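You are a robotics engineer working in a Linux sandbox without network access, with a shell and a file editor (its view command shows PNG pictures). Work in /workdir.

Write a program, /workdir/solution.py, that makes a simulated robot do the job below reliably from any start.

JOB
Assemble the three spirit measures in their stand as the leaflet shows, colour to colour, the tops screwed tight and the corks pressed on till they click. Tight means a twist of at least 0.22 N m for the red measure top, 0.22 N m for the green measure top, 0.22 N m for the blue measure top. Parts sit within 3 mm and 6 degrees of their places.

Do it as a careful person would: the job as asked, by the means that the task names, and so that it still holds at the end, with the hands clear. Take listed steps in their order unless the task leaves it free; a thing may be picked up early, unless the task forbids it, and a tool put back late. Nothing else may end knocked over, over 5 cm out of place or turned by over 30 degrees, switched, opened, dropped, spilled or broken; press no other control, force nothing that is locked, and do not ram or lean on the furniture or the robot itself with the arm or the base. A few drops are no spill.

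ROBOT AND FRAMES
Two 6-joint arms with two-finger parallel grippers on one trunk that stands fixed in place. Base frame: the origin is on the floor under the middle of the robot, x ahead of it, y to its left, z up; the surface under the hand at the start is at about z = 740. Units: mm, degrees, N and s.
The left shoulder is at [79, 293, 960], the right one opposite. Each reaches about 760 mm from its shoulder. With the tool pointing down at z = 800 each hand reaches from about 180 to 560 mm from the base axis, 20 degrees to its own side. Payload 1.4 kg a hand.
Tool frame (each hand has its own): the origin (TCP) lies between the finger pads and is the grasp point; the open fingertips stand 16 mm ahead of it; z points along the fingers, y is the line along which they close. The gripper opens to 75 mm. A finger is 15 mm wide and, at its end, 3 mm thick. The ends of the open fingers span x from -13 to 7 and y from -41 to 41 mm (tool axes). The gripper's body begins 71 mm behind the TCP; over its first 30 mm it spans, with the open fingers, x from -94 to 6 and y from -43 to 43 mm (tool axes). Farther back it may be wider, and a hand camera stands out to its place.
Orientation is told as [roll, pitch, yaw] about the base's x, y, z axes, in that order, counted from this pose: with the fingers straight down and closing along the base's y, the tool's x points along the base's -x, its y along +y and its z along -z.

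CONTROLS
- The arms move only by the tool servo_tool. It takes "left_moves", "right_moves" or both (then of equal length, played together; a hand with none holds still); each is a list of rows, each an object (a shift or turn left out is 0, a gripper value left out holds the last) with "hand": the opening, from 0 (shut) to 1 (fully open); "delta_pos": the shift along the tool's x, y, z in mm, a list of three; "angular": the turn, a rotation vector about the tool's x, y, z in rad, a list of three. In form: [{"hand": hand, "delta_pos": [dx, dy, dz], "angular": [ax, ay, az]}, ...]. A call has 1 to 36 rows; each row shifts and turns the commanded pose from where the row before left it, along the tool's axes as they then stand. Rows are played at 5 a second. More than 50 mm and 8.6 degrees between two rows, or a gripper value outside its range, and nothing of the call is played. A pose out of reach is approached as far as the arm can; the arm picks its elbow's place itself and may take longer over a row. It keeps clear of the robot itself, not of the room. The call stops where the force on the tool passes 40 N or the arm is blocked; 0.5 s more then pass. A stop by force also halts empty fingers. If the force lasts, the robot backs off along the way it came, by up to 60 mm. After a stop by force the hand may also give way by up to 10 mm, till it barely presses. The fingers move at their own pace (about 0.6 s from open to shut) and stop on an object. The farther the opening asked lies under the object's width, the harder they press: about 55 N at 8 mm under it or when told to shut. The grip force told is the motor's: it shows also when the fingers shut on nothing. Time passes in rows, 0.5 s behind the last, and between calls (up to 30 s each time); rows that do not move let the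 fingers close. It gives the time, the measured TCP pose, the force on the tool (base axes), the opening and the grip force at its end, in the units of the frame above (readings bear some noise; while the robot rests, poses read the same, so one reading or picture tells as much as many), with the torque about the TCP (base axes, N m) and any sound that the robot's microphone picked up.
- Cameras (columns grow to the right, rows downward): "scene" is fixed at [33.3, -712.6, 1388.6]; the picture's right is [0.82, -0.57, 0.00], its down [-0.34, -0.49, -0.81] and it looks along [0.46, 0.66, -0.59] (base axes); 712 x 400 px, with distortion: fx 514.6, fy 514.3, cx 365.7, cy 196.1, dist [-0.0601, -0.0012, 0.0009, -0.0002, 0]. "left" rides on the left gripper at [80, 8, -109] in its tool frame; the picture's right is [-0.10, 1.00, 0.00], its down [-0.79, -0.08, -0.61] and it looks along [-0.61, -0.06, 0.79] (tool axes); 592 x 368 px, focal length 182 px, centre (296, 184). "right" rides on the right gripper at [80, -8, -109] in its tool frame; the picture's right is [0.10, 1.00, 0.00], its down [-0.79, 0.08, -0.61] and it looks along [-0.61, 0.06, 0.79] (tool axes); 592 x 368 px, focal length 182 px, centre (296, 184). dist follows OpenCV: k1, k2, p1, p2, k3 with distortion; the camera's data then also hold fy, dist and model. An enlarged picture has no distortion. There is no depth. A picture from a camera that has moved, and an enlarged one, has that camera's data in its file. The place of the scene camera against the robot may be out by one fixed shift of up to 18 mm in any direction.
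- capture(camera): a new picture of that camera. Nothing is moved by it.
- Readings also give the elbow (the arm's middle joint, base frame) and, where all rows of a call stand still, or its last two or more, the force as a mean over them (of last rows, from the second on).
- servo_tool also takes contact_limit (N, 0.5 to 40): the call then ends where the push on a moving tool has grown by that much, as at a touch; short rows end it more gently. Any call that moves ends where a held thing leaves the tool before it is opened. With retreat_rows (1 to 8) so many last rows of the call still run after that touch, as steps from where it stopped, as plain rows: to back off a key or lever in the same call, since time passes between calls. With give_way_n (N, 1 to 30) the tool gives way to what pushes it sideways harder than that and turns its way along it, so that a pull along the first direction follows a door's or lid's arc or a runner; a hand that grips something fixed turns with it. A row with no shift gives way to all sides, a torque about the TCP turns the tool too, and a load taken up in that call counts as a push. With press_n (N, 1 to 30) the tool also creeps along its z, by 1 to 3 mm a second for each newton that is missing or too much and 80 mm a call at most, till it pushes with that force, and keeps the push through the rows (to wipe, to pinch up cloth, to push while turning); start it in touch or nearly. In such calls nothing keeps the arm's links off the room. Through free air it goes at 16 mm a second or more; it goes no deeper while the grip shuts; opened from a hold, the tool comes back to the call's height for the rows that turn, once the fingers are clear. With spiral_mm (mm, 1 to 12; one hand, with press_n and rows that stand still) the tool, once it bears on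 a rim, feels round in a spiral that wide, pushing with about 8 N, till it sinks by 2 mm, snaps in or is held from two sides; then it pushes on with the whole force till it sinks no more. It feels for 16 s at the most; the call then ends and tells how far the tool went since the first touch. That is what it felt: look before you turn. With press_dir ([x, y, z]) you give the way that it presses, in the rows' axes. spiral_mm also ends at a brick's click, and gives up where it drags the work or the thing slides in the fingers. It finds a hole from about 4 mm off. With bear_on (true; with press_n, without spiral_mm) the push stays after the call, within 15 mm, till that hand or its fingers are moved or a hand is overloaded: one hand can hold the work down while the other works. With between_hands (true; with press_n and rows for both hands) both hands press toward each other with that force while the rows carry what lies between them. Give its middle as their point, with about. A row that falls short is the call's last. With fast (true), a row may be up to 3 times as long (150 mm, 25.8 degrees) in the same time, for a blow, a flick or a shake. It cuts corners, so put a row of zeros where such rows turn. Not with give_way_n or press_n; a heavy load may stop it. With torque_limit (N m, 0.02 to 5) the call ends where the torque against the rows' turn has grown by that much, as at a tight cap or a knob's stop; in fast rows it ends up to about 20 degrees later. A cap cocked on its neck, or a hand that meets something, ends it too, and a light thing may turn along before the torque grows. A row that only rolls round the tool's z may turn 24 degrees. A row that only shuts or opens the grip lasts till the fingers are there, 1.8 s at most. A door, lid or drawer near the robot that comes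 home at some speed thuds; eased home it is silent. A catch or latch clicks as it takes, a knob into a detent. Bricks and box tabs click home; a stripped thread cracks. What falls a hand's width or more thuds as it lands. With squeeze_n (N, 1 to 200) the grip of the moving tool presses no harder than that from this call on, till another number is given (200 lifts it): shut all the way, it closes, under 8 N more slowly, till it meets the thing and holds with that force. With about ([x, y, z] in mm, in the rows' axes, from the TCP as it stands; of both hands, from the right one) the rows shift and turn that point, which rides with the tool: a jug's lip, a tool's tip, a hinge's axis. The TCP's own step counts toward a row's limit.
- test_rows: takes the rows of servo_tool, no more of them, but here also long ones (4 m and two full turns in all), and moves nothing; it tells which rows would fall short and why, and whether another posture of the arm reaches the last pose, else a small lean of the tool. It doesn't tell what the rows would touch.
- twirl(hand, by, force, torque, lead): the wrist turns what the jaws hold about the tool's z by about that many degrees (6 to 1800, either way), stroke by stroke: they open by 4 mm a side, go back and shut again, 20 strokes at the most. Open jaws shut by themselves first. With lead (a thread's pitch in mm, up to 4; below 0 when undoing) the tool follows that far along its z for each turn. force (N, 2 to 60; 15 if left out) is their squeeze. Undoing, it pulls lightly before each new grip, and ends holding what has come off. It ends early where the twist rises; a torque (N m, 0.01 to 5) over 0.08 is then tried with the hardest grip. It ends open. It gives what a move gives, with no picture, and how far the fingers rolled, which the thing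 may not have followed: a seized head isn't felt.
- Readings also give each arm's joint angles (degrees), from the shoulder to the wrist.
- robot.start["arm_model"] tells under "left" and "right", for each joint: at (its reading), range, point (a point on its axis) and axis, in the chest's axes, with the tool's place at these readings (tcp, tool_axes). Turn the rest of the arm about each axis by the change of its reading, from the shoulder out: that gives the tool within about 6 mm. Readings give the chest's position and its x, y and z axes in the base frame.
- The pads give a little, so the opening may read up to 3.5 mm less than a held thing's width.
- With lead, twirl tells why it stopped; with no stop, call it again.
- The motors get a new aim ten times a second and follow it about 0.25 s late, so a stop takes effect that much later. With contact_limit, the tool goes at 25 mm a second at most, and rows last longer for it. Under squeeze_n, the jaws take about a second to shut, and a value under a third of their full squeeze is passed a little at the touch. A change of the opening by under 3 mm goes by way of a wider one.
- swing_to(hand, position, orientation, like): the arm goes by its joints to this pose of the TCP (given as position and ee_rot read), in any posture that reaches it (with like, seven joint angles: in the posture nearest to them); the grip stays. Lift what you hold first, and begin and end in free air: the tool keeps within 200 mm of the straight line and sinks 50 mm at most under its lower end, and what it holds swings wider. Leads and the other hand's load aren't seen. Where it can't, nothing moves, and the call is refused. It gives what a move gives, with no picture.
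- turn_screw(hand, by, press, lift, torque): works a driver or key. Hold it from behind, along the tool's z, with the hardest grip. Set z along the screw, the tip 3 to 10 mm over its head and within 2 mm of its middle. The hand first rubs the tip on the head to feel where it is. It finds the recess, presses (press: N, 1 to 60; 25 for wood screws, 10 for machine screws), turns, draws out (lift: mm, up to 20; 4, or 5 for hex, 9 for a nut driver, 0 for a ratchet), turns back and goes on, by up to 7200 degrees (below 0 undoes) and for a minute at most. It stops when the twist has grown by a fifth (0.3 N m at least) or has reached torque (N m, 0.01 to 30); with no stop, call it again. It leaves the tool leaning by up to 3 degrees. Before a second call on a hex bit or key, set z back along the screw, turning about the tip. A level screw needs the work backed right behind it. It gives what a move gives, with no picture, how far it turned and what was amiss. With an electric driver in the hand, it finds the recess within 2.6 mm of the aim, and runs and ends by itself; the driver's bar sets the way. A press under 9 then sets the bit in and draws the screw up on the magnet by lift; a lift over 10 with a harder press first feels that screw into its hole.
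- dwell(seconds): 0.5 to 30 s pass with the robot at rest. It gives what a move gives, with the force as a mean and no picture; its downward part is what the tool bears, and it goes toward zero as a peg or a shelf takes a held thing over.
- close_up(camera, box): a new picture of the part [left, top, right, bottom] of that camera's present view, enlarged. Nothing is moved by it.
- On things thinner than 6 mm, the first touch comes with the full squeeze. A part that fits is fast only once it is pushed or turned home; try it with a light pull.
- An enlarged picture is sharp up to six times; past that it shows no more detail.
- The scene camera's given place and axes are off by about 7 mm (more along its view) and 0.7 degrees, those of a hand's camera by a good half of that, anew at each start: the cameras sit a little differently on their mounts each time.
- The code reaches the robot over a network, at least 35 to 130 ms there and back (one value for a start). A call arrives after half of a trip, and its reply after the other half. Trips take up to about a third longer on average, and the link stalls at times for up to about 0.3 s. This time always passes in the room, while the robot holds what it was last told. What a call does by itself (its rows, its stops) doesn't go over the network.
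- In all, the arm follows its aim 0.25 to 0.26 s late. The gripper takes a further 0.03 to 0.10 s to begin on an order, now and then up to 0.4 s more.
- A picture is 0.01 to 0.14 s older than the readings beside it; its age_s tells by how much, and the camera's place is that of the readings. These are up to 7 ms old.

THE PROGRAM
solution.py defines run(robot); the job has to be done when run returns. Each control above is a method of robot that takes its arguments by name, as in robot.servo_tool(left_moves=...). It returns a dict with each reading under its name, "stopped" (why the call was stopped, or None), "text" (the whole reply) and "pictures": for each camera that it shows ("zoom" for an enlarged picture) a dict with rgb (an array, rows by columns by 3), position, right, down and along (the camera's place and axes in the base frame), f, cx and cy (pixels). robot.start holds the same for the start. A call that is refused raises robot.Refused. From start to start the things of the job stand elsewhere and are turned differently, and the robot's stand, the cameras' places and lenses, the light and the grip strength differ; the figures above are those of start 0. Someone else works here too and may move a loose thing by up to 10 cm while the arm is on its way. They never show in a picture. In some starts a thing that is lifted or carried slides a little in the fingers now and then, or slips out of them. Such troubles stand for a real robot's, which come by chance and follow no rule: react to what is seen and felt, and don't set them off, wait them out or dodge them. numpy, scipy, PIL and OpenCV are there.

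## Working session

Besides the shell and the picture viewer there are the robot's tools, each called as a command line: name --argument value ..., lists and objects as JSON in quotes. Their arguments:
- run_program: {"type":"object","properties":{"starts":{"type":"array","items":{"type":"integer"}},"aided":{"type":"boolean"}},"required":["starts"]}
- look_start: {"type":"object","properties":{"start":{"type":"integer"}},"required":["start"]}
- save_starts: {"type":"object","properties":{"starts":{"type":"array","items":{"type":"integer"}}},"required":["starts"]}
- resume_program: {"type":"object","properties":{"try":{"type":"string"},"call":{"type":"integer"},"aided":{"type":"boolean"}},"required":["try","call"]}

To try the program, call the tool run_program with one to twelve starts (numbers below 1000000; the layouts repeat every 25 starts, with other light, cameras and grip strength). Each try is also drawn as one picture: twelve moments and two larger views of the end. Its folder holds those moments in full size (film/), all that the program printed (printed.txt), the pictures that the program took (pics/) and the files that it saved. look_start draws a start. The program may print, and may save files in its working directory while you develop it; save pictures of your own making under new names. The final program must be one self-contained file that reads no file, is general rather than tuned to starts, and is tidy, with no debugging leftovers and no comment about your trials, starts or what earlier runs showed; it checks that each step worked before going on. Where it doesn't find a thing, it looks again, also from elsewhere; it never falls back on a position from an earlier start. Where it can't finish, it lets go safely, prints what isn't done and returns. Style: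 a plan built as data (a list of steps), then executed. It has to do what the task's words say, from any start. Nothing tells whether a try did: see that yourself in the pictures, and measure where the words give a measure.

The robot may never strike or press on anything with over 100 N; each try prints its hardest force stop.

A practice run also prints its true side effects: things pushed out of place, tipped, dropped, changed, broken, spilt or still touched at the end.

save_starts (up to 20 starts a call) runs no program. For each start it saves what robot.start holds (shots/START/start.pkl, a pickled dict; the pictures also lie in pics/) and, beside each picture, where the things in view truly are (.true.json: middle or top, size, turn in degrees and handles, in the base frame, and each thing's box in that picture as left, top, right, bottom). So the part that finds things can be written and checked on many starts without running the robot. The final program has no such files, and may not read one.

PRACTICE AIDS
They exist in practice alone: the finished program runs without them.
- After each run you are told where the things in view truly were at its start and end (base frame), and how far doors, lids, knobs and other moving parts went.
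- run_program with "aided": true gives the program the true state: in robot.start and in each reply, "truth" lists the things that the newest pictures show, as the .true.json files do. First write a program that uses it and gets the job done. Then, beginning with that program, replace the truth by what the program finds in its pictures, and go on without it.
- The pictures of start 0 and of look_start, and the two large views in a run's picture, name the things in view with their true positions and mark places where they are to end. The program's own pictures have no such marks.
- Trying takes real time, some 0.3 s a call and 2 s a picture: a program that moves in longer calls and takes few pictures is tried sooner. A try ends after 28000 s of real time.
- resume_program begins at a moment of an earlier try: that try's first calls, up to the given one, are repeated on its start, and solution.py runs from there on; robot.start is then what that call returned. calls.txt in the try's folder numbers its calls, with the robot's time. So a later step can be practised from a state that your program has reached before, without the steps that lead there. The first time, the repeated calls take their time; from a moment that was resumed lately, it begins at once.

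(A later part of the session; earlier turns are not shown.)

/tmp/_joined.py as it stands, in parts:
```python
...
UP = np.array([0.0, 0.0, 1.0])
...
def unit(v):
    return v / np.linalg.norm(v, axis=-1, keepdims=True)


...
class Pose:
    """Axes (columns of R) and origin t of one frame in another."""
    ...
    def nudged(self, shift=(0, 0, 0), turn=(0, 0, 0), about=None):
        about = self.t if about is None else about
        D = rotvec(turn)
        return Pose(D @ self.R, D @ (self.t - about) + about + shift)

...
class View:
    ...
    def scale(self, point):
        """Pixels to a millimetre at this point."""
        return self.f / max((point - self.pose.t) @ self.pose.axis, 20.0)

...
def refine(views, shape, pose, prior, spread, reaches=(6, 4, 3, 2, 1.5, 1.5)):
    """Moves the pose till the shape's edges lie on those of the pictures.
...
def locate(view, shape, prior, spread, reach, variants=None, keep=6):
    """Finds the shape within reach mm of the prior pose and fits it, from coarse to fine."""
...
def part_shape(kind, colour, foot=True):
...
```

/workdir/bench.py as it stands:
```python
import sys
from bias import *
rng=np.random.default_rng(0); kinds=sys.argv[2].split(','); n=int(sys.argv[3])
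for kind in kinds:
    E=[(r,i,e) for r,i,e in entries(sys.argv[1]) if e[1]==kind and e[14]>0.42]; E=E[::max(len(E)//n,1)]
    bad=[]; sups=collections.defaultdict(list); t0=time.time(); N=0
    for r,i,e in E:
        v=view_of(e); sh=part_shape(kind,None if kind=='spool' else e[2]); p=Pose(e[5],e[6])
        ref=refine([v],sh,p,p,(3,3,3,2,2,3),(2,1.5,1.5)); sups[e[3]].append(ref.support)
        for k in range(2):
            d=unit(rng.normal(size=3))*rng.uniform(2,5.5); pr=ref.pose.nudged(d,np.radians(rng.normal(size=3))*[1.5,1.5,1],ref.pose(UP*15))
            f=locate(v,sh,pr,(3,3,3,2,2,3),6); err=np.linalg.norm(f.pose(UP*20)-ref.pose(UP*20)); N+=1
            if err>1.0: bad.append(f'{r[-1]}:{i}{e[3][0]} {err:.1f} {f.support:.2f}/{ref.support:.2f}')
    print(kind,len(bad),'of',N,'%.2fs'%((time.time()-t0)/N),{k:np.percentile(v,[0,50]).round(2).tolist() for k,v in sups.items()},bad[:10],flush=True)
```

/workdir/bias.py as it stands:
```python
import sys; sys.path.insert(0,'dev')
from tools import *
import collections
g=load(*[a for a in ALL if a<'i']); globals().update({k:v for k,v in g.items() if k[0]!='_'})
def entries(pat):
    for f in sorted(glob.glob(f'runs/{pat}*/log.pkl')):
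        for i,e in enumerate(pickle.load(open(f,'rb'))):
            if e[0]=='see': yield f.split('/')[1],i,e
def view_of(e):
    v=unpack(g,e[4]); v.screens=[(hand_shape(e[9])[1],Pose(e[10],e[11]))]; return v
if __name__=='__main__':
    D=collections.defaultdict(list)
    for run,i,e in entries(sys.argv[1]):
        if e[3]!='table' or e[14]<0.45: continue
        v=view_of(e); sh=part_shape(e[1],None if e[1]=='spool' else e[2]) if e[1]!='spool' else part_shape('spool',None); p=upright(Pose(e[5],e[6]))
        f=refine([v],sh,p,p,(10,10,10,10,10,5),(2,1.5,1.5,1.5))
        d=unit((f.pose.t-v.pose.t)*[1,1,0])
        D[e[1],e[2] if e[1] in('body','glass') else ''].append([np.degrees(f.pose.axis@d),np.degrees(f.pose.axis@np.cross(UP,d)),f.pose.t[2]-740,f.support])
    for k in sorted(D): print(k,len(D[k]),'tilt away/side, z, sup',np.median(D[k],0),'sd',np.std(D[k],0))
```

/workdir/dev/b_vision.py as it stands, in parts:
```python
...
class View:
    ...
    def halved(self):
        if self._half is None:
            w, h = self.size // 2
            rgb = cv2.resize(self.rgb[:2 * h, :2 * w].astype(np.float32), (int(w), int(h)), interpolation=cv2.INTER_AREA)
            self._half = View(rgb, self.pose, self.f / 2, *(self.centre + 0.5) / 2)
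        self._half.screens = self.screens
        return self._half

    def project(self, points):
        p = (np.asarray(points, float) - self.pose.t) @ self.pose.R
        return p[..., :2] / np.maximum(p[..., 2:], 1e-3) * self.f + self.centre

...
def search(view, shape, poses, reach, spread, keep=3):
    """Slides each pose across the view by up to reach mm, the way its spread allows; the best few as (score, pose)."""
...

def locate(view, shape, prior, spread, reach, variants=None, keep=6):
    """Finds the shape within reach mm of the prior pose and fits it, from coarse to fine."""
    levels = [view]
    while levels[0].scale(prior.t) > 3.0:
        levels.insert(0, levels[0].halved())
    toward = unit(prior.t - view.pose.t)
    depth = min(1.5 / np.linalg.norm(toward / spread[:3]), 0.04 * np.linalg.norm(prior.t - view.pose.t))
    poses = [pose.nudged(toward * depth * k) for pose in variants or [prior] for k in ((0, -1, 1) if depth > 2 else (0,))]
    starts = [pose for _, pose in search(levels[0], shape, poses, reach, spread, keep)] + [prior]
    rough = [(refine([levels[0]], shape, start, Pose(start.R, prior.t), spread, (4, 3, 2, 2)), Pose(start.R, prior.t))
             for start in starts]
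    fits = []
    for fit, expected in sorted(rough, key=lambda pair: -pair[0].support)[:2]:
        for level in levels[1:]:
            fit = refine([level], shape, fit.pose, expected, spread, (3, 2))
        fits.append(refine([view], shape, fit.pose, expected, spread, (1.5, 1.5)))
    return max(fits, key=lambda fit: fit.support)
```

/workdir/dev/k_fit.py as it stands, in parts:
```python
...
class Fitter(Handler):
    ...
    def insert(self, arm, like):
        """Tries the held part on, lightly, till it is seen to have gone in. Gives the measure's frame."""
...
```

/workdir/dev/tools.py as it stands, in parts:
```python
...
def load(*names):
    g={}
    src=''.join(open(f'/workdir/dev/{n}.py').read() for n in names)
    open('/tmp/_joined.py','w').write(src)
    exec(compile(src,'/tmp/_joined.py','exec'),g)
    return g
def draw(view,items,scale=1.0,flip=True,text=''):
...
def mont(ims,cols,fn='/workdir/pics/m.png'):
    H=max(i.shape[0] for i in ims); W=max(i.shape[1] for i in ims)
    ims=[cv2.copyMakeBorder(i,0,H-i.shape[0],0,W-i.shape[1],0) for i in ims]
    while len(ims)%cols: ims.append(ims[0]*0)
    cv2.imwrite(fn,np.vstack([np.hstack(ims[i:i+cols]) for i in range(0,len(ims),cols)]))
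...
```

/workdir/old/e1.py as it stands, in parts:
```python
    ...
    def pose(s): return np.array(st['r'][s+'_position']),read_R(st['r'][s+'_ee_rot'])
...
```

View /workdir/runs/018_start6/pics/000_scene.png

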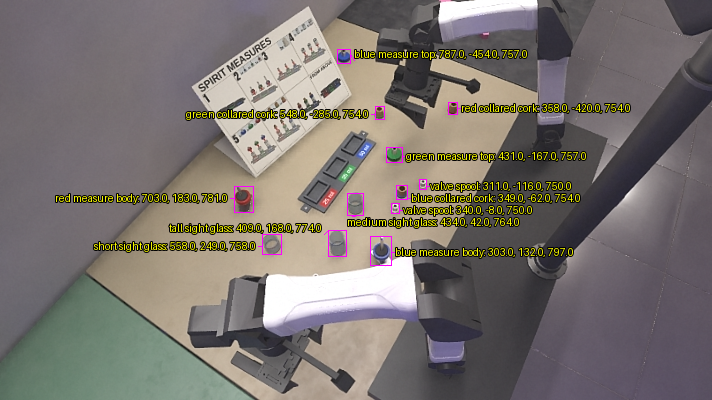

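```bash
cd /workdir; tail -5 runs/008_start6/out.txt; grep -n "^cal\|leaflet\|blue top" runs/008_start6/out.txt; python3 - <<'E'
import json,glob
for f in glob.glob('shots/6/pics/*.true.json'):
    d=json.load(open(f))
    for t in d['things']:
        if 'top' in t['name']: print(f[-20:],t)
E
```

```text
right [ 502.66 -257.72  911.94] [ -7.  34.  -9. -31. -50. -82.] sup 0.74 [ 1.42 -0.41  1.52] [ 0.53 -0.05 -0.1 ] 2.5
right [451.19  -8.6  919.54] [ 36.  53. -50. -10.  12.  58.] sup 0.80 [-0.86 -0.15 -1.45] [-0.11  0.25  0.18] 3.0
right [ 436.49 -191.32  947.46] [  9.   7.  20. -58. -27. -37.] sup 0.80 [-0.38  0.47 -0.74] [0.06 0.21 0.05] 3.3
[  3.47 -36.13  -3.13   0.77] [ 1.01 -0.03  1.09 -0.26  0.82 -1.83  1.89 -0.28 -0.35  0.02  0.06 -0.05] [ 1.07 -0.6   1.41 -2.35  0.73 -5.18  2.25  0.72  5.92  0.09 -0.42 -0.08] 87.7
[0.89 0.96 0.8  0.76 0.3  0.59]
/000_scene.true.json {'name': 'red measure top', 'centre': [456.0, -466.0, 757.0], 'size': [43.0, 43.0, 34.0], 'yaw': 67.0, 'tilt': 0, 'foot_top_z': [740.0, 774.0]}
/000_scene.true.json {'name': 'green measure top', 'centre': [431.0, -167.0, 757.0], 'size': [43.0, 43.0, 34.0], 'yaw': -131.0, 'tilt': 0, 'foot_top_z': [740.0, 774.0], 'box': [386, 147, 402, 162]}
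/000_scene.true.json {'name': 'blue measure top', 'centre': [787.0, -454.0, 757.0], 'size': [43.0, 43.0, 34.0], 'yaw': 109.0, 'tilt': 0, 'foot_top_z': [740.0, 774.0], 'box': [337, 49, 350, 63]}
/000_right.true.json {'name': 'red measure top', 'centre': [456.0, -466.0, 757.0], 'size': [43.0, 43.0, 34.0], 'yaw': 67.0, 'tilt': 0, 'foot_top_z': [740.0, 774.0], 'box': [106, 113, 140, 140]}
/000_right.true.json {'name': 'green measure top', 'centre': [431.0, -167.0, 757.0], 'size': [43.0, 43.0, 34.0], 'yaw': -131.0, 'tilt': 0, 'foot_top_z': [740.0, 774.0], 'box': [280, 132, 303, 156]}
/000_right.true.json {'name': 'blue measure top', 'centre': [787.0, -454.0, 757.0], 'size': [43.0, 43.0, 34.0], 'yaw': 109.0, 'tilt': 0, 'foot_top_z': [740.0, 774.0]}
s/000_left.true.json {'name': 'red measure top', 'centre': [456.0, -466.0, 757.0], 'size': [43.0, 43.0, 34.0], 'yaw': 67.0, 'tilt': 0, 'foot_top_z': [740.0, 774.0]}
s/000_left.true.json {'name': 'green measure top', 'centre': [431.0, -167.0, 757.0], 'size': [43.0, 43.0, 34.0], 'yaw': -131.0, 'tilt': 0, 'foot_top_z': [740.0, 774.0], 'box': [27, 173, 58, 192]}
s/000_left.true.json {'name': 'blue measure top', 'centre': [787.0, -454.0, 757.0], 'size': [43.0, 43.0, 34.0], 'yaw': 109.0, 'tilt': 0, 'foot_top_z': [740.0, 774.0], 'box': [47, 255, 58, 268]}
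```

```bash
cd /workdir; for s in 2 0 9 1; do d=runs/017_start$s; echo $d $(ls $d/pics/*.png | wc -l) pics; ls -l --time-style=full-iso $d/state_*.txt | awk '{print $7,$9}' | sort | sed -n '1p;$p'; ls -l --time-style=full-iso $d/pics/*.png | awk '{print $7}' | sort | sed -n '1p;3p;50p;$p' | tr '\n' ' '; echo; awk '{print $4}' $d/calls.txt | sort | uniq -c | tr '\n' ' '; echo; done; grep CHECKPOINT runs/017_start2/out.txt | cut -c11-70
```

```text
runs/017_start2 551 pics
20:55:16.545997043 runs/017_start2/state_0.txt
21:46:45.348924895 runs/017_start2/state_1574.txt
00:00:00.000000000 00:00:00.000000000 00:00:00.000000000 00:00:00.000000000 
    548 close_up    1025 servo_tool       2 swing_to 
runs/017_start0 444 pics
20:55:15.220404705 runs/017_start0/state_0.txt
21:36:48.658080209 runs/017_start0/state_1239.txt
00:00:00.000000000 00:00:00.000000000 00:00:00.000000000 00:00:00.000000000 
    441 close_up     797 servo_tool       2 swing_to 
runs/017_start9 123 pics
20:55:17.434240918 runs/017_start9/state_0.txt
21:04:46.148574644 runs/017_start9/state_257.txt
00:00:00.000000000 00:00:00.000000000 00:00:00.000000000 00:00:00.000000000 
    120 close_up     137 servo_tool      12 swing_to 
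runs/017_start1 495 pics
20:55:16.768813512 runs/017_start1/state_0.txt
21:44:34.994713179 runs/017_start1/state_1479.txt
00:00:00.000000000 00:00:00.000000000 00:00:00.000000000 00:00:00.000000000 
    492 close_up     986 servo_tool       2 swing_to 
 0 survey () trims 0
 92 make_room () trims 0
 92 fit ('body', 'red') trims 0
 146 fit ('body', 'green') trims 21
 185 fit ('body', 'blue') trims 31
 266 fit ('spool', 'red') trims 60
 307 fit ('spool', 'green') trims 68
 439 fit ('spool', 'blue') trims 123
 538 fit ('glass', 'red') trims 152
 570 fit ('glass', 'green') trims 154
 587 fit ('glass', 'green') trims 154
 610 fit ('glass', 'blue') trims 156
 680 fit ('glass', 'blue') trims 186
 727 fit ('top', 'red') trims 196
 789 screw ('red',) trims 208
 971 fit ('top', 'green') trims 224
 1024 screw ('green',) trims 244
 1205 fit ('top', 'blue') trims 258
 1256 screw ('blue',) trims 276
 1438 fit ('cork', 'red') trims 292
 1491 fit ('cork', 'green') trims 311
 1531 fit ('cork', 'blue') trims 319
 1574 clear () trims 326
```

```bash
cd /workdir; cat > b2.py <<'E'
import sys
from bias import *
rng=np.random.default_rng(0); kind=sys.argv[1]
E=[(r,i,e) for r,i,e in entries('017') if e[1]==kind and e[14]>0.42]; E=E[::max(len(E)//60,1)]
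ims=[]
for r,i,e in E:
    v=view_of(e); sh=part_shape(kind,None if kind=='spool' else e[2]); p=Pose(e[5],e[6])
    ref=refine([v],sh,p,p,(3,3,3,2,2,3),(2,1.5,1.5))
    for k in range(2):
        d=unit(rng.normal(size=3))*rng.uniform(2,5.5); pr=ref.pose.nudged(d,np.radians(rng.normal(size=3))*[1.5,1.5,1],ref.pose(UP*15))
        f=locate(v,sh,pr,(3,3,3,2,2,3),6); err=np.linalg.norm(f.pose(UP*20)-ref.pose(UP*20))
        if err>1.0:
            print(r,i,e[3],'scale %.1f'%v.scale(p.t),'d(cam)',d@v.pose.R,'along ray %.1f'%(d@unit(p.t-v.pose.t)),'err',(f.pose(UP*20)-ref.pose(UP*20)),'%.2f/%.2f'%(f.support,ref.support))
            if len(ims)<16: ims+=[draw(v,[(sh,ref.pose)],0.6,text='ref'),draw(v,[(sh,f.pose)],0.6)]
mont(ims,4)
E
python3 b2.py spool
```

```text
017_start0 168 hand scale 7.3 d(cam) [-1.86  0.74  4.87] along ray 4.7 err [ 5.45 -4.57  0.29] 0.33/0.70
017_start0 198 hand scale 7.3 d(cam) [4.8  1.05 1.41] along ray 1.3 err [ 2.68 -0.57  2.47] 0.24/0.71
017_start0 211 hand scale 7.3 d(cam) [ 2.66  3.53 -3.  ] along ray -3.5 err [ 0.34 -0.54  3.72] 0.24/0.73
017_start0 211 hand scale 7.3 d(cam) [1.3  3.63 0.07] along ray -0.5 err [0.06 0.04 4.02] 0.30/0.73
017_start0 216 hand scale 7.3 d(cam) [-0.9   0.38 -4.45] along ray -4.5 err [-3.78  2.45  2.3 ] 0.25/0.73
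017_start0 232 hand scale 7.3 d(cam) [-4.99  1.33 -0.84] along ray -1.1 err [ 0.77 -0.5   3.56] 0.26/0.72
017_start0 232 hand scale 7.3 d(cam) [-3.49  1.23 -1.88] along ray -2.1 err [ 0.82 -0.54  3.53] 0.26/0.72
017_start1 55 table scale 8.0 d(cam) [-0.81 -0.67  2.97] along ray 3.0 err [ 0.84 -1.38 -0.82] 0.33/0.59
017_start2 290 hand scale 7.9 d(cam) [ 1.29  1.9  -4.22] along ray -4.5 err [-1.68  0.51  0.31] 0.40/0.69
```

View /workdir/pics/m.png

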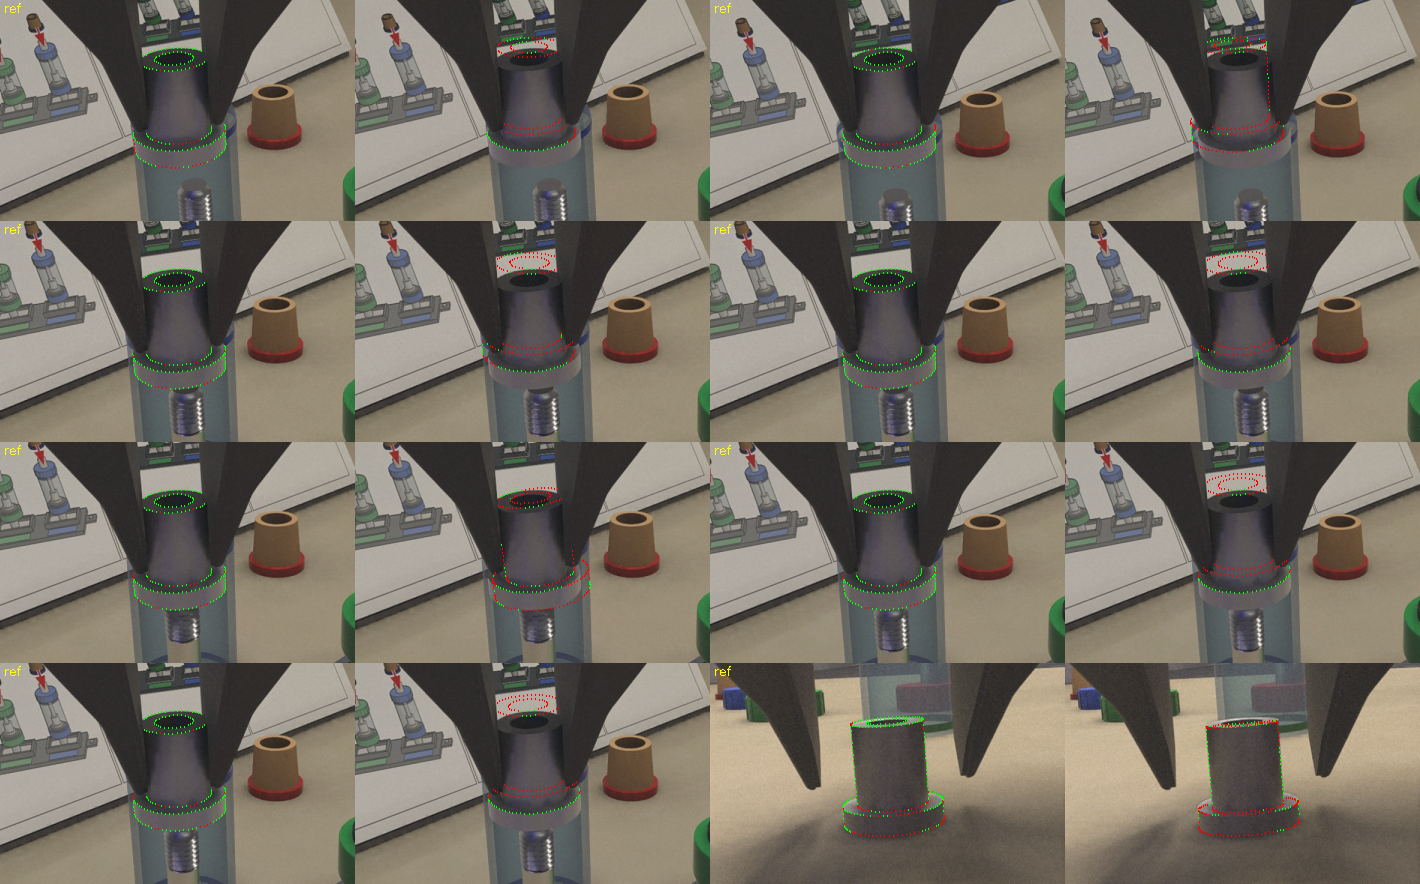

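```bash
cd /workdir; python3 - <<'E'
s=open('dev/b_vision.py').read()
i=s.index("def locate(")
s=s[:i]+'''def best_fit(fits):
    return max(fits, key=lambda fit: fit.support)


def locate(view, shape, prior, spread, reach, variants=None, keep=6):
    """Finds the shape within reach mm of the prior pose and fits it, from coarse to fine; if poorly, once more."""
    levels = [view]
    while levels[0].scale(prior.t) > 3.0:
        levels.insert(0, levels[0].halved())
    toward = unit(prior.t - view.pose.t)
    depth = min(1.5 / np.linalg.norm(toward / spread[:3]), 0.04 * np.linalg.norm(prior.t - view.pose.t))
    fits = []
    for chosen, depths in ((levels, (0, -1, 1)), (levels[-1:] if len(levels) < 3 else levels[1:], (-1.4, -0.5, 0.5, 1.4))):
        poses = [pose.nudged(toward * depth * k) for pose in variants or [prior] for k in (depths if depth > 2 else (0,))]
        starts = [pose for _, pose in search(chosen[0], shape, poses, reach, spread, keep)] + [prior]
        rough = [(refine(chosen[:1], shape, start, Pose(start.R, prior.t), spread, (4, 3, 2, 2)), Pose(start.R, prior.t))
                 for start in starts]
        tried = []
        for fit, expected in sorted(rough, key=lambda pair: -pair[0].support):
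            if len(tried) < 3 and all(np.abs(view.project(fit.pose.t) - u).max() > 3 for u in tried):
                tried.append(view.project(fit.pose.t))
                for level in chosen[1:]:
                    fit = refine([level], shape, fit.pose, expected, spread, (3, 2))
                fits.append(refine([view], shape, fit.pose, expected, spread, (2, 1.5, 1.5)))
        if best_fit(fits).support > 0.55 or keep == 1:
            break
    return best_fit(fits)
'''
open('dev/b_vision.py','w').write(s)
E
python3 bench.py 017 spool,top,cork 60 & python3 bench.py 017 glass,body 60; wait
```

```text
spool 1 of 138 0.12s {'table': [0.41, 0.62], 'hand': [0.53, 0.73], 'stand': [0.66, 0.67]} ['0:275h 3.1 0.36/0.53']
top 0 of 136 0.13s {'table': [0.65, 0.71], 'hand': [0.58, 0.75], 'stand': [0.34, 0.68]} []
glass 15 of 126 0.36s {'table': [0.34, 0.51], 'hand': [0.28, 0.61], 'stand': [0.27, 0.45]} ['0:318h 1.5 0.73/0.39', '0:318h 1.5 0.73/0.39', '0:389t 1.1 0.34/0.48', '1:308h 1.3 0.30/0.29', '1:308h 2.3 0.68/0.29', '1:318h 2.4 0.53/0.28', '1:360t 2.3 0.51/0.34', '1:360t 2.3 0.51/0.34', '2:380h 2.4 0.42/0.61', '2:410h 1.8 0.68/0.38']
cork 0 of 180 0.14s {'table': [0.55, 0.73], 'hand': [0.59, 0.74], 'stand': [0.58, 0.67]} []
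body 22 of 140 0.22s {'table': [0.58, 0.65], 'hand': [0.5, 0.58], 'stand': [0.3, 0.51]} ['0:84h 1.5 0.50/0.50', '0:109h 1.2 0.51/0.52', '0:126h 1.4 0.70/0.68', '0:156s 2.2 0.41/0.60', '0:299s 1.4 0.48/0.48', '0:336s 4.3 0.34/0.30', '0:336s 4.4 0.34/0.30', '1:130t 1.2 0.59/0.58', '1:157h 1.3 0.56/0.57', '1:236s 1.8 0.56/0.58']
```

```bash
cd /workdir; python3 b2.py glass | cut -c1-150
```

```text
017_start0 318 hand scale 5.2 d(cam) [-0.57 -2.83 -2.62] along ray -2.1 err [-1.07 -0.37  1.02] 0.73/0.39
017_start0 318 hand scale 5.2 d(cam) [-2.98  1.96  2.14] along ray 1.8 err [-1.06 -0.37  1.01] 0.73/0.39
017_start0 389 table scale 3.0 d(cam) [1.81 4.99 0.62] along ray -1.7 err [-0.65 -0.57  0.74] 0.34/0.48
017_start1 308 hand scale 6.2 d(cam) [-0.39  3.12  3.62] along ray 3.1 err [ 0.3  -1.15 -0.56] 0.30/0.29
017_start1 308 hand scale 6.2 d(cam) [ 0.64 -0.06  2.31] along ray 2.3 err [-1.7   0.72  1.31] 0.68/0.29
017_start1 318 hand scale 6.2 d(cam) [-4.34 -0.11 -1.62] along ray -1.6 err [-1.55  1.26  1.37] 0.53/0.28
017_start1 360 table scale 3.8 d(cam) [ 2.11 -1.59 -0.36] along ray 0.8 err [-1.73  0.22  1.57] 0.51/0.34
017_start1 360 table scale 3.8 d(cam) [-2.82 -0.97  1.03] along ray 1.4 err [-1.73  0.22  1.57] 0.51/0.34
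017_start2 380 hand scale 4.4 d(cam) [-1.19 -0.58 -2.02] along ray -1.7 err [-0.97  2.2   0.13] 0.42/0.61
017_start2 410 hand scale 3.9 d(cam) [-1.65 -4.25 -0.29] along ray 1.5 err [-1.2  -0.41  1.21] 0.68/0.38
017_start2 410 hand scale 3.9 d(cam) [3.52 3.21 0.72] along ray -0.8 err [-1.21 -0.41  1.21] 0.68/0.38
017_start2 442 hand scale 3.9 d(cam) [ 0.83 -3.13 -0.73] along ray 0.5 err [-1.6   0.2   1.54] 0.56/0.36
017_start2 442 hand scale 3.9 d(cam) [2.21 0.05 0.5 ] along ray 0.3 err [-1.6   0.2   1.54] 0.56/0.36
017_start2 459 stand scale 3.7 d(cam) [-2.75 -2.05 -1.29] along ray -0.1 err [-4.98  4.47  4.5 ] 0.34/0.27
017_start2 459 stand scale 3.7 d(cam) [-0.27 -1.46  5.16] along ray 5.3 err [0.79 3.31 5.09] 0.29/0.27
```

View /workdir/pics/m.png

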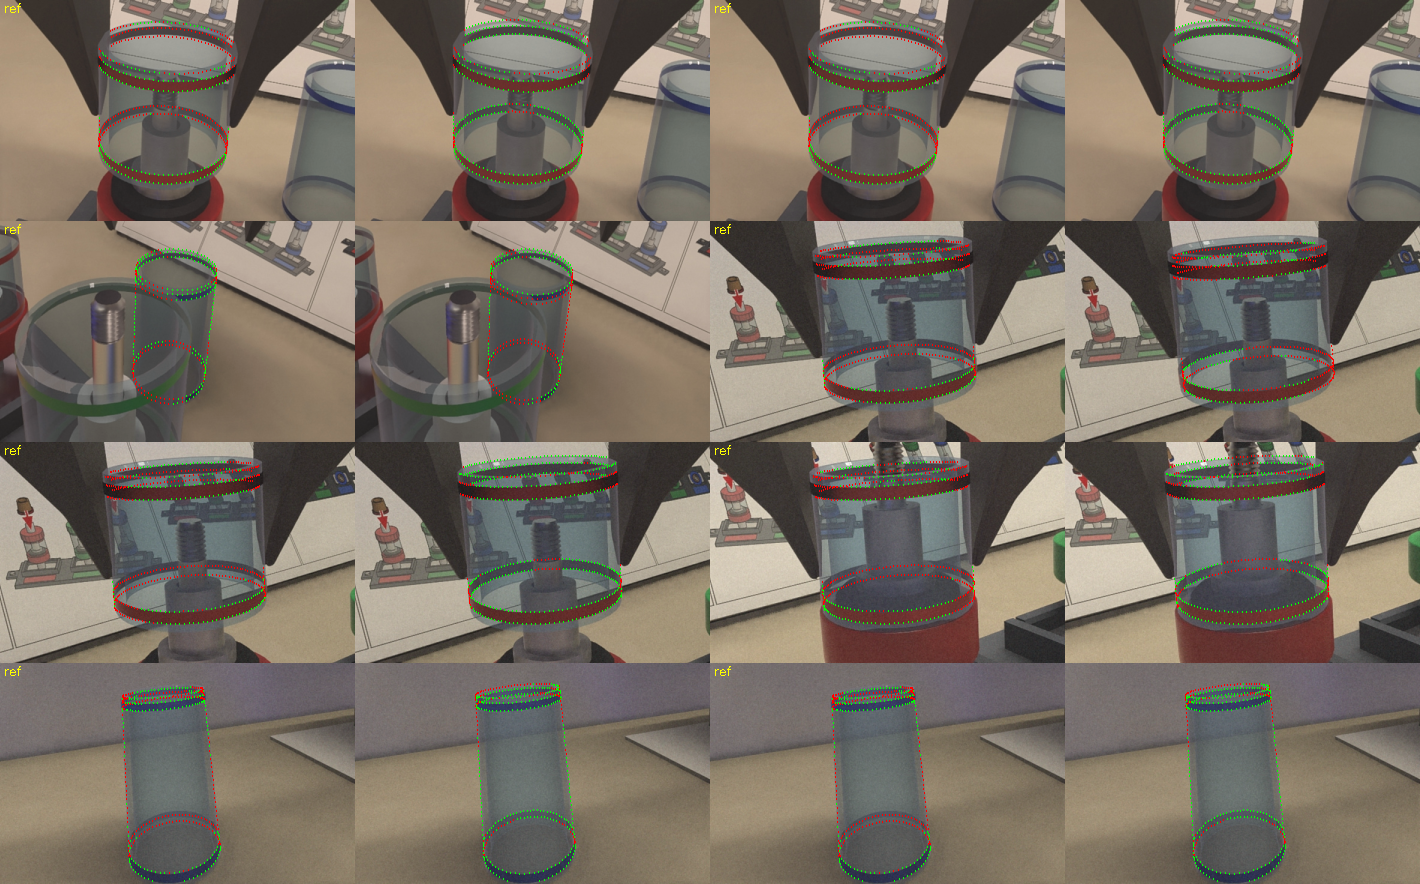

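```bash
cd /workdir; cat > bench.py <<'E'
import sys
from bias import *
kinds=sys.argv[2].split(','); n=int(sys.argv[3])
for kind in kinds:
    rng=np.random.default_rng(0)
    E=[(r,i,e) for r,i,e in entries(sys.argv[1]) if e[1]==kind and e[14]>0.36]; E=E[::max(len(E)//n,1)]
    bad=[]; sups=collections.defaultdict(list); t0=time.time(); N=0
    for r,i,e in E:
        v=view_of(e); sh=part_shape(kind,None if kind=='spool' else e[2]); p=Pose(e[5],e[6])
        if kind=='body' and e[3]=='stand': sh=part_shape(kind,e[2],False)
        ref=locate(v,sh,p,(3,3,3,2,2,3),4); fits=[]
        for k in range(3):
            d=unit(rng.normal(size=3))*rng.uniform(2,5.5); pr=ref.pose.nudged(d,np.radians(rng.normal(size=3))*[1.5,1.5,1],ref.pose(UP*15))
            fits.append(locate(v,sh,pr,(3,3,3,2,2,3),6)); N+=1
        ref=best_fit(fits+[ref]); sups[e[3]].append(ref.support)
        for f in fits:
            err=np.linalg.norm(f.pose(UP*20)-ref.pose(UP*20))
            if err>0.8 and f.support<ref.support-0.05: bad.append(f'{r[-1]}:{i}{e[3][0]} {err:.1f} {f.support:.2f}/{ref.support:.2f}')
    print(kind,len(bad),'of',N,'%.2fs'%((time.time()-t0)/N*0.75),{k:np.percentile(v,[0,10,50]).round(2).tolist() for k,v in sups.items()},bad[:10],flush=True)
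E
python3 bench.py 017 spool,body 60 & python3 bench.py 017 glass 60; wait
python3 - <<'E'
s=open('/workdir/dev/b_vision.py').read()
s=s.replace('''        if best_fit(fits).support > 0.55 or keep == 1:
            break
    return best_fit(fits)
''','''        if best_fit(fits).support > 0.55 or keep == 1:
            break
    best = best_fit(fits)
    for deeper, tilt in ((1, 0), (-1, 0), (0, 1), (0, -1)) if 0.25 < best.support < 0.62 and keep > 1 else ():
        turn = view.pose.R[:, 0] * np.radians(tilt * min(1.5 * spread[3], 3))
        start = best.pose.nudged(toward * deeper * min(0.6 * depth, 2.5), turn, best.pose(UP * 15))
        start = refine(levels[-2:][:1], shape, start, Pose(best.pose.R, prior.t), spread, (4, 3, 2)).pose
        fits.append(refine([view], shape, start, Pose(best.pose.R, prior.t), spread, (3, 2, 1.5)))
    return best_fit(fits)
''')
open('/workdir/dev/b_vision.py','w').write(s)
E
python3 bench.py 017 spool,body 60 & python3 bench.py 017 glass 60; wait
```

```text
spool 0 of 207 0.11s {'table': [0.41, 0.53, 0.62], 'hand': [0.53, 0.62, 0.73], 'stand': [0.66, 0.66, 0.67]} []
body 6 of 216 0.17s {'table': [0.58, 0.59, 0.69], 'hand': [0.51, 0.53, 0.59], 'stand': [0.27, 0.38, 0.55]} ['0:138t 1.0 0.46/0.72', '1:98h 0.9 0.57/0.64', '2:73h 1.8 0.49/0.72', '2:124h 1.0 0.54/0.60', '2:141h 1.2 0.55/0.60', '2:141h 1.3 0.55/0.60']
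glass 4 of 192 0.33s {'table': [0.36, 0.44, 0.63], 'hand': [0.51, 0.55, 0.61], 'stand': [0.34, 0.38, 0.45]} ['1:321s 2.0 0.29/0.49', '1:621s 4.7 0.29/0.43', '2:415h 2.9 0.35/0.57', '2:768s 4.7 0.34/0.43']
spool 0 of 207 0.12s {'table': [0.41, 0.53, 0.62], 'hand': [0.53, 0.62, 0.73], 'stand': [0.66, 0.66, 0.67]} []
body 2 of 216 0.22s {'table': [0.58, 0.59, 0.69], 'hand': [0.51, 0.53, 0.59], 'stand': [0.27, 0.38, 0.55]} ['0:138t 1.0 0.46/0.72', '1:98h 0.9 0.57/0.64']
glass 2 of 192 0.41s {'table': [0.37, 0.44, 0.63], 'hand': [0.52, 0.55, 0.61], 'stand': [0.34, 0.38, 0.45]} ['1:321s 2.0 0.29/0.49', '2:768s 4.7 0.34/0.43']
```

```bash
cd /workdir; python3 st.py 017 | cut -c1-420; grep -B3 "DIP" runs/017_start[012]/out.txt | grep "  at\|DIP" | cut -d- -f2- | sed 's/.*out.txt://' | paste - - | cut -c1-130 | grep "body\|spool" | head -50
```

```text
017_start0 miss:gbody(0.0,-0.7) <the spool for the red measure is not seen in the fin> <the spool for the red measure is not seen in the fin> miss:rspool(0.0,-1.0) miss:rspool(2.1,0.7) <the blue glass is not where it was 734.8> <the blue glass is not where it was 755.1> <the blue glass is not where it was 775.2> <the blue glass is not where it was 795.9> <the blue glass is not where it was 816.1> <the blue glass is n
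017_start1 miss:rbody(0.0,-1.3) miss:rbody(0.9,2.0) miss:rspool(0.0,0.2) miss:rspool(0.9,0.8) T990:0.46/-0.4 T1072:0.51/-0.1 <the blue top does not sit in its place 1576.8> T990:0.67/-0.1 END 2031.5 1480
017_start2 miss:bbody(0.0,-1.2) miss:bbody(0.9,0.3) miss:gspool(0.0,-0.9) miss:gspool(1.7,0.7) miss:bspool(0.0,-0.5) miss:bspool(1.7,0.6) <the green glass is not seen in the fingers 683.7> <the blue glass does not sit in its place 781.2> T990:0.44/-0.5 T990:0.47/-0.1 T1072:0.53/-0.2 END 2074.5 1575
017_start9 <the stand was not seen clearly 92.1> <the stand was not seen clearly 189.7> <the stand was not seen clearly 286.8> <the stand was not seen clearly 384.5> <the stand was not seen clearly 482.4> <the stand was not seen clearly 579.8>
aligns body 14 [2. 2. 3. 5. 5.]
aligns cork 8 [2.   2.35 3.   3.   3.  ]
aligns glass 9 [2.  2.  2.  4.6 5. ]
aligns spool 17 [1.  1.8 3.  5.  5. ]
aligns top 8 [2.   2.35 3.5  4.   4.  ]
grip off body 10 [0.26 0.36 1.26 2.45 2.66]
grip off cork 9 [0.74 0.83 1.5  2.17 2.21]
grip off glass 10 [0.42 0.82 1.98 5.36 6.5 ]
grip off spool 10 [0.73 0.87 1.34 3.07 3.99]
grip off top 9 [0.23 0.25 0.9  1.44 1.45]
in body 14 0.64
in cork 8 1.00
in glass 9 1.00
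in spool 17 0.53
in top 8 1.00
sits r body 9 [0.07 0.12 0.4  0.74 0.87]
sits r cork 8 [0.1  0.13 0.19 0.34 0.4 ]
sits r glass 10 [0.29 0.31 0.68 5.48 8.86]
sits r spool 9 [0.09 0.11 0.26 0.89 1.07]
sits r top 9 [0.11 0.25 0.73 3.37 4.31]
sits tilt body 9 [0.7  0.86 1.1  1.2  1.2 ]
sits tilt cork 8 [0.   0.04 0.1  0.2  0.2 ]
sits tilt glass 10 [0.4  0.4  1.15 2.29 2.7 ]
sits tilt spool 9 [0.4  0.48 0.6  0.9  0.9 ]
sits tilt top 9 [0.1  0.14 0.3  2.14 3.3 ]
sits z body 9 [-0.74 -0.68 -0.4  -0.09 -0.03]
sits z cork 8 [0.32 0.33 0.36 0.46 0.48]
sits z glass 10 [-5.78 -5.39  0.52  1.01  1.15]
sits z spool 9 [0.13 0.15 0.34 0.44 0.45]
sits z top 9 [3.42 3.46 3.71 7.14 9.08]
sup FIT body body 84 [0.43 0.44 0.56 0.63 0.66]
sup FIT cork cork 48 [0.61 0.67 0.75 0.81 0.81]
sup FIT cork top 48 [0.51 0.53 0.69 0.8  0.81]
sup FIT glass body 66 [0.35 0.38 0.52 0.69 0.77]
sup FIT glass glass 77 [0.17 0.36 0.53 0.65 0.67]
sup FIT spool body 94 [0.41 0.52 0.67 0.72 0.74]
sup FIT spool spool 98 [0.31 0.55 0.73 0.81 0.88]
sup FIT top glass 68 [0.36 0.51 0.66 0.73 0.75]
sup FIT top top 59 [0.34 0.6  0.76 0.8  0.8 ]
sup HLD body body 10 [0.54 0.55 0.62 0.66 0.66]
sup HLD cork cork 9 [0.69 0.69 0.75 0.81 0.82]
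sup HLD glass glass 10 [0.47 0.47 0.63 0.71 0.71]
sup HLD spool spool 10 [0.54 0.58 0.71 0.85 0.88]
sup HLD top top 9 [0.73 0.73 0.77 0.83 0.85]
sup PIC body body 32 [0.54 0.55 0.65 0.7  0.71]
sup PIC cork cork 31 [0.57 0.59 0.75 0.83 0.87]
sup PIC glass glass 48 [0.31 0.31 0.51 0.71 0.72]
sup PIC spool spool 31 [0.55 0.58 0.67 0.77 0.82]
sup PIC top top 29 [0.07 0.66 0.72 0.8  0.82]
sup SCR top glass 124 [0.46 0.49 0.68 0.75 0.76]
sup SCR top top 124 [0.59 0.62 0.72 0.8  0.83]
sup SET body body 2 [0.65 0.65 0.67 0.68 0.68]
sup SET cork cork 2 [0.7  0.7  0.73 0.77 0.77]
sup SET glass glass 2 [0.47 0.47 0.47 0.48 0.48]
sup SET spool spool 2 [0.59 0.59 0.59 0.6  0.6 ]
sup SET top top 2 [0.7  0.7  0.7  0.71 0.71]
sup rod 9 [0.57 0.57 0.71 0.8  0.81]
sup stand 79 [0.59 0.63 0.74 0.79 0.8 ]
  at [-1.39 -1.68 38.72] tilt 0.5 F [-4.3, 3.5, 2.4]	  DIP spool bias 2.1 over 0.7 MISS
  at [-0.51 -1.1  13.02] tilt 1.2 F [-1.4, 1.7, 0.1]	  DIP body bias 0.9 over 2.0 MISS
  at [-0.44  0.37 38.21] tilt 0.5 F [-4.9, -3.2, 2.1]	  DIP spool bias 0.0 over 0.2 MISS
  at [-0.63  1.26 38.76] tilt 0.4 F [-1.2, -0.6, 2.2]	  DIP spool bias 0.9 over 0.8 MISS
  at [ 0.54 -1.46 11.3 ] tilt 1.4 F [-4.3, -1.5, 1.2]	  DIP body bias 0.9 over 0.3 MISS
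  at [-1.45 -1.86 51.69] tilt 0.3 F [-4.0, 3.6, 2.1]	  DIP spool bias 1.7 over 0.7 MISS
  at [ 0.8   2.02 70.63] tilt 0.4 F [-3.2, 1.7, 1.7]	  DIP spool bias 1.7 over 0.6 MISS
```

```bash
cd /workdir; for s in 0 1 2; do awk '/^FIT/{p=($0~/body/)} /^CHECK|^PICK/{p=0} p&&/FIT|  at|DIP|align|SITS/' runs/017_start$s/out.txt | awk '/align/{a=$0;next} {if(a)print a; a=""; print}' | cut -c1-90; done | head -90
```

```text
FIT red body 179.3
  align [0.16 0.18] gap 4.6 [ 0.08 -0.06  0.53]
  at [0.63 0.5  6.58] tilt 1.1 F [-4.2, 2.5, 0.1]
  DIP body bias 0.0 over -4.4 IN
  at [ 0.24 -0.56 -0.07] tilt 0.5 F [5.6, -4.0, 0.8]
  SITS red body [ 0.31 -0.32 -0.4 ] tilt 1.1
FIT green body 230.2
  align [-0.34  0.53] gap 4.5 [ 0.31 -0.54  0.22]
  at [-1.55 -0.21 10.39] tilt 1.3 F [-5.4, 5.2, 2.4]
  at [-1.63 -0.29 10.32] tilt 1.2 F [-4.2, 3.7, 2.7]
  DIP body bias 0.0 over -0.7 MISS
  align [-0.15 -0.49] gap 4.1 [-1.16  0.43  0.37]
  at [-1.31 -1.67  9.34] tilt 1.1 F [-2.3, 2.5, 2.4]
  DIP body bias 0.9 over -1.7 IN
  at [-0.57 -0.03  0.53] tilt 0.5 F [-0.4, -0.1, 1.2]
  SITS green body [-0.52 -0.04 -0.03] tilt 1.2
FIT blue body 366.2
  align [0.14 0.2 ] gap 3.8 [ 0.42 -0.17 -0.19]
  at [-0.21  0.28  9.32] tilt 0.9 F [-3.2, -0.4, -0.2]
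  DIP body bias 0.0 over -1.7 IN
  at [ 0.77 -0.56  0.71] tilt 0.3 F [-0.1, 0.6, 1.1]
  SITS blue body [ 0.72 -0.49 -0.74] tilt 1.2
FIT red body 259.7
  align [0.31 0.01] gap 4.4 [-0.63  0.26  0.25]
  at [ 0.31  1.32 10.29] tilt 1.8 F [-1.7, 0.6, 1.1]
  at [0.1  0.78 9.67] tilt 1.8 F [-0.6, 1.4, 0.6]
  DIP body bias 0.0 over -1.3 MISS
  align [ 0.23 -0.26] gap 3.5 [-0.21 -1.11 -0.99]
  at [-0.51 -1.1  13.02] tilt 1.2 F [-1.4, 1.7, 0.1]
  DIP body bias 0.9 over 2.0 MISS
  align [ 0.09 -0.18] gap 4.6 [-0.5  -1.11  0.87]
  at [0.72 0.68 9.12] tilt 1.8 F [-1.9, 2.6, 1.4]
  DIP body bias -0.9 over -1.9 IN
  at [ 0.25 -0.29  0.02] tilt 0.3 F [4.8, -3.0, -1.1]
  SITS red body [-0.02 -0.07 -0.36] tilt 1.2
FIT green body 346.1
  align [ 0.33 -0.71] gap 4.0 [ 0.24 -0.09  1.82]
  at [0.71 0.64 8.51] tilt 0.5 F [-0.3, -1.0, 0.9]
  DIP body bias 0.0 over -2.5 IN
  at [ 0.16 -0.62  0.41] tilt 0.5 F [0.8, -0.5, 2.5]
  SITS green body [ 0.18 -0.03 -0.18] tilt 1.2
FIT blue body 395.9
  align [0.25 0.09] gap 4.4 [-0.2   0.25  0.92]
  at [-0.08 -0.13  9.55] tilt 0.2 F [-3.0, -0.4, 0.0]
  at [ 0.05 -0.63  8.3 ] tilt 0.3 F [-2.8, 0.4, 1.2]
  DIP body bias 0.0 over -2.7 IN
  at [-0.15 -0.47  0.51] tilt 0.3 F [0.0, 0.4, 0.9]
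  SITS blue body [ 0.   -0.29 -0.56] tilt 1.1
FIT red body 194.4
  align [ 0.25 -0.14] gap 2.9 [-0.2  -0.17  0.29]
  at [ 0.03 -0.04  9.36] tilt 0.7 F [-3.6, 1.6, 0.5]
  DIP body bias 0.0 over -1.6 IN
  at [-0.49 -1.4   3.13] tilt 0.1 F [0.0, -0.5, 1.1]
  at [ 0.73 -0.54 -0.01] tilt 0.2 F [-2.0, 2.2, -0.6]
  SITS red body [ 0.46 -0.28 -0.27] tilt 1.1
FIT green body 249.1
  align [ 0.03 -0.01] gap 3.6 [ 0.41 -0.44  0.5 ]
  at [0.33 0.28 9.33] tilt 1.0 F [-1.8, 1.5, 0.7]
  DIP body bias 0.0 over -1.7 IN
  at [ 0.29 -0.27 -0.16] tilt 0.2 F [5.6, -2.5, -0.9]
  SITS green body [ 0.21 -0.21 -0.59] tilt 0.7
FIT blue body 308.4
  align [0.1  0.22] gap 3.0 [ 0.79 -0.48 -0.78]
  at [-0.54  0.81  9.7 ] tilt 1.6 F [-3.4, -0.6, 1.9]
  at [-0.87  1.07  9.8 ] tilt 1.8 F [-2.1, 0.7, 2.3]
  DIP body bias 0.0 over -1.2 MISS
  align [-0.72 -0.36] gap 2.6 [ 0.6  -1.03  0.07]
  at [ 0.54 -1.46 11.3 ] tilt 1.4 F [-4.3, -1.5, 1.2]
  DIP body bias 0.9 over 0.3 MISS
  align [ 0.4  -0.45] gap 2.7 [ 0.56 -0.64 -1.09]
  at [-0.41  1.38  9.67] tilt 1.2 F [-1.1, -1.2, -0.3]
  at [-0.12  1.23  8.21] tilt 1.0 F [-0.6, -0.7, 0.4]
  DIP body bias -0.9 over -2.8 IN
  at [-0.38 -0.04  0.56] tilt 1.4 F [4.9, 1.8, -2.2]
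  SITS blue body [ 0.4  -0.   -0.44] tilt 1.1
```

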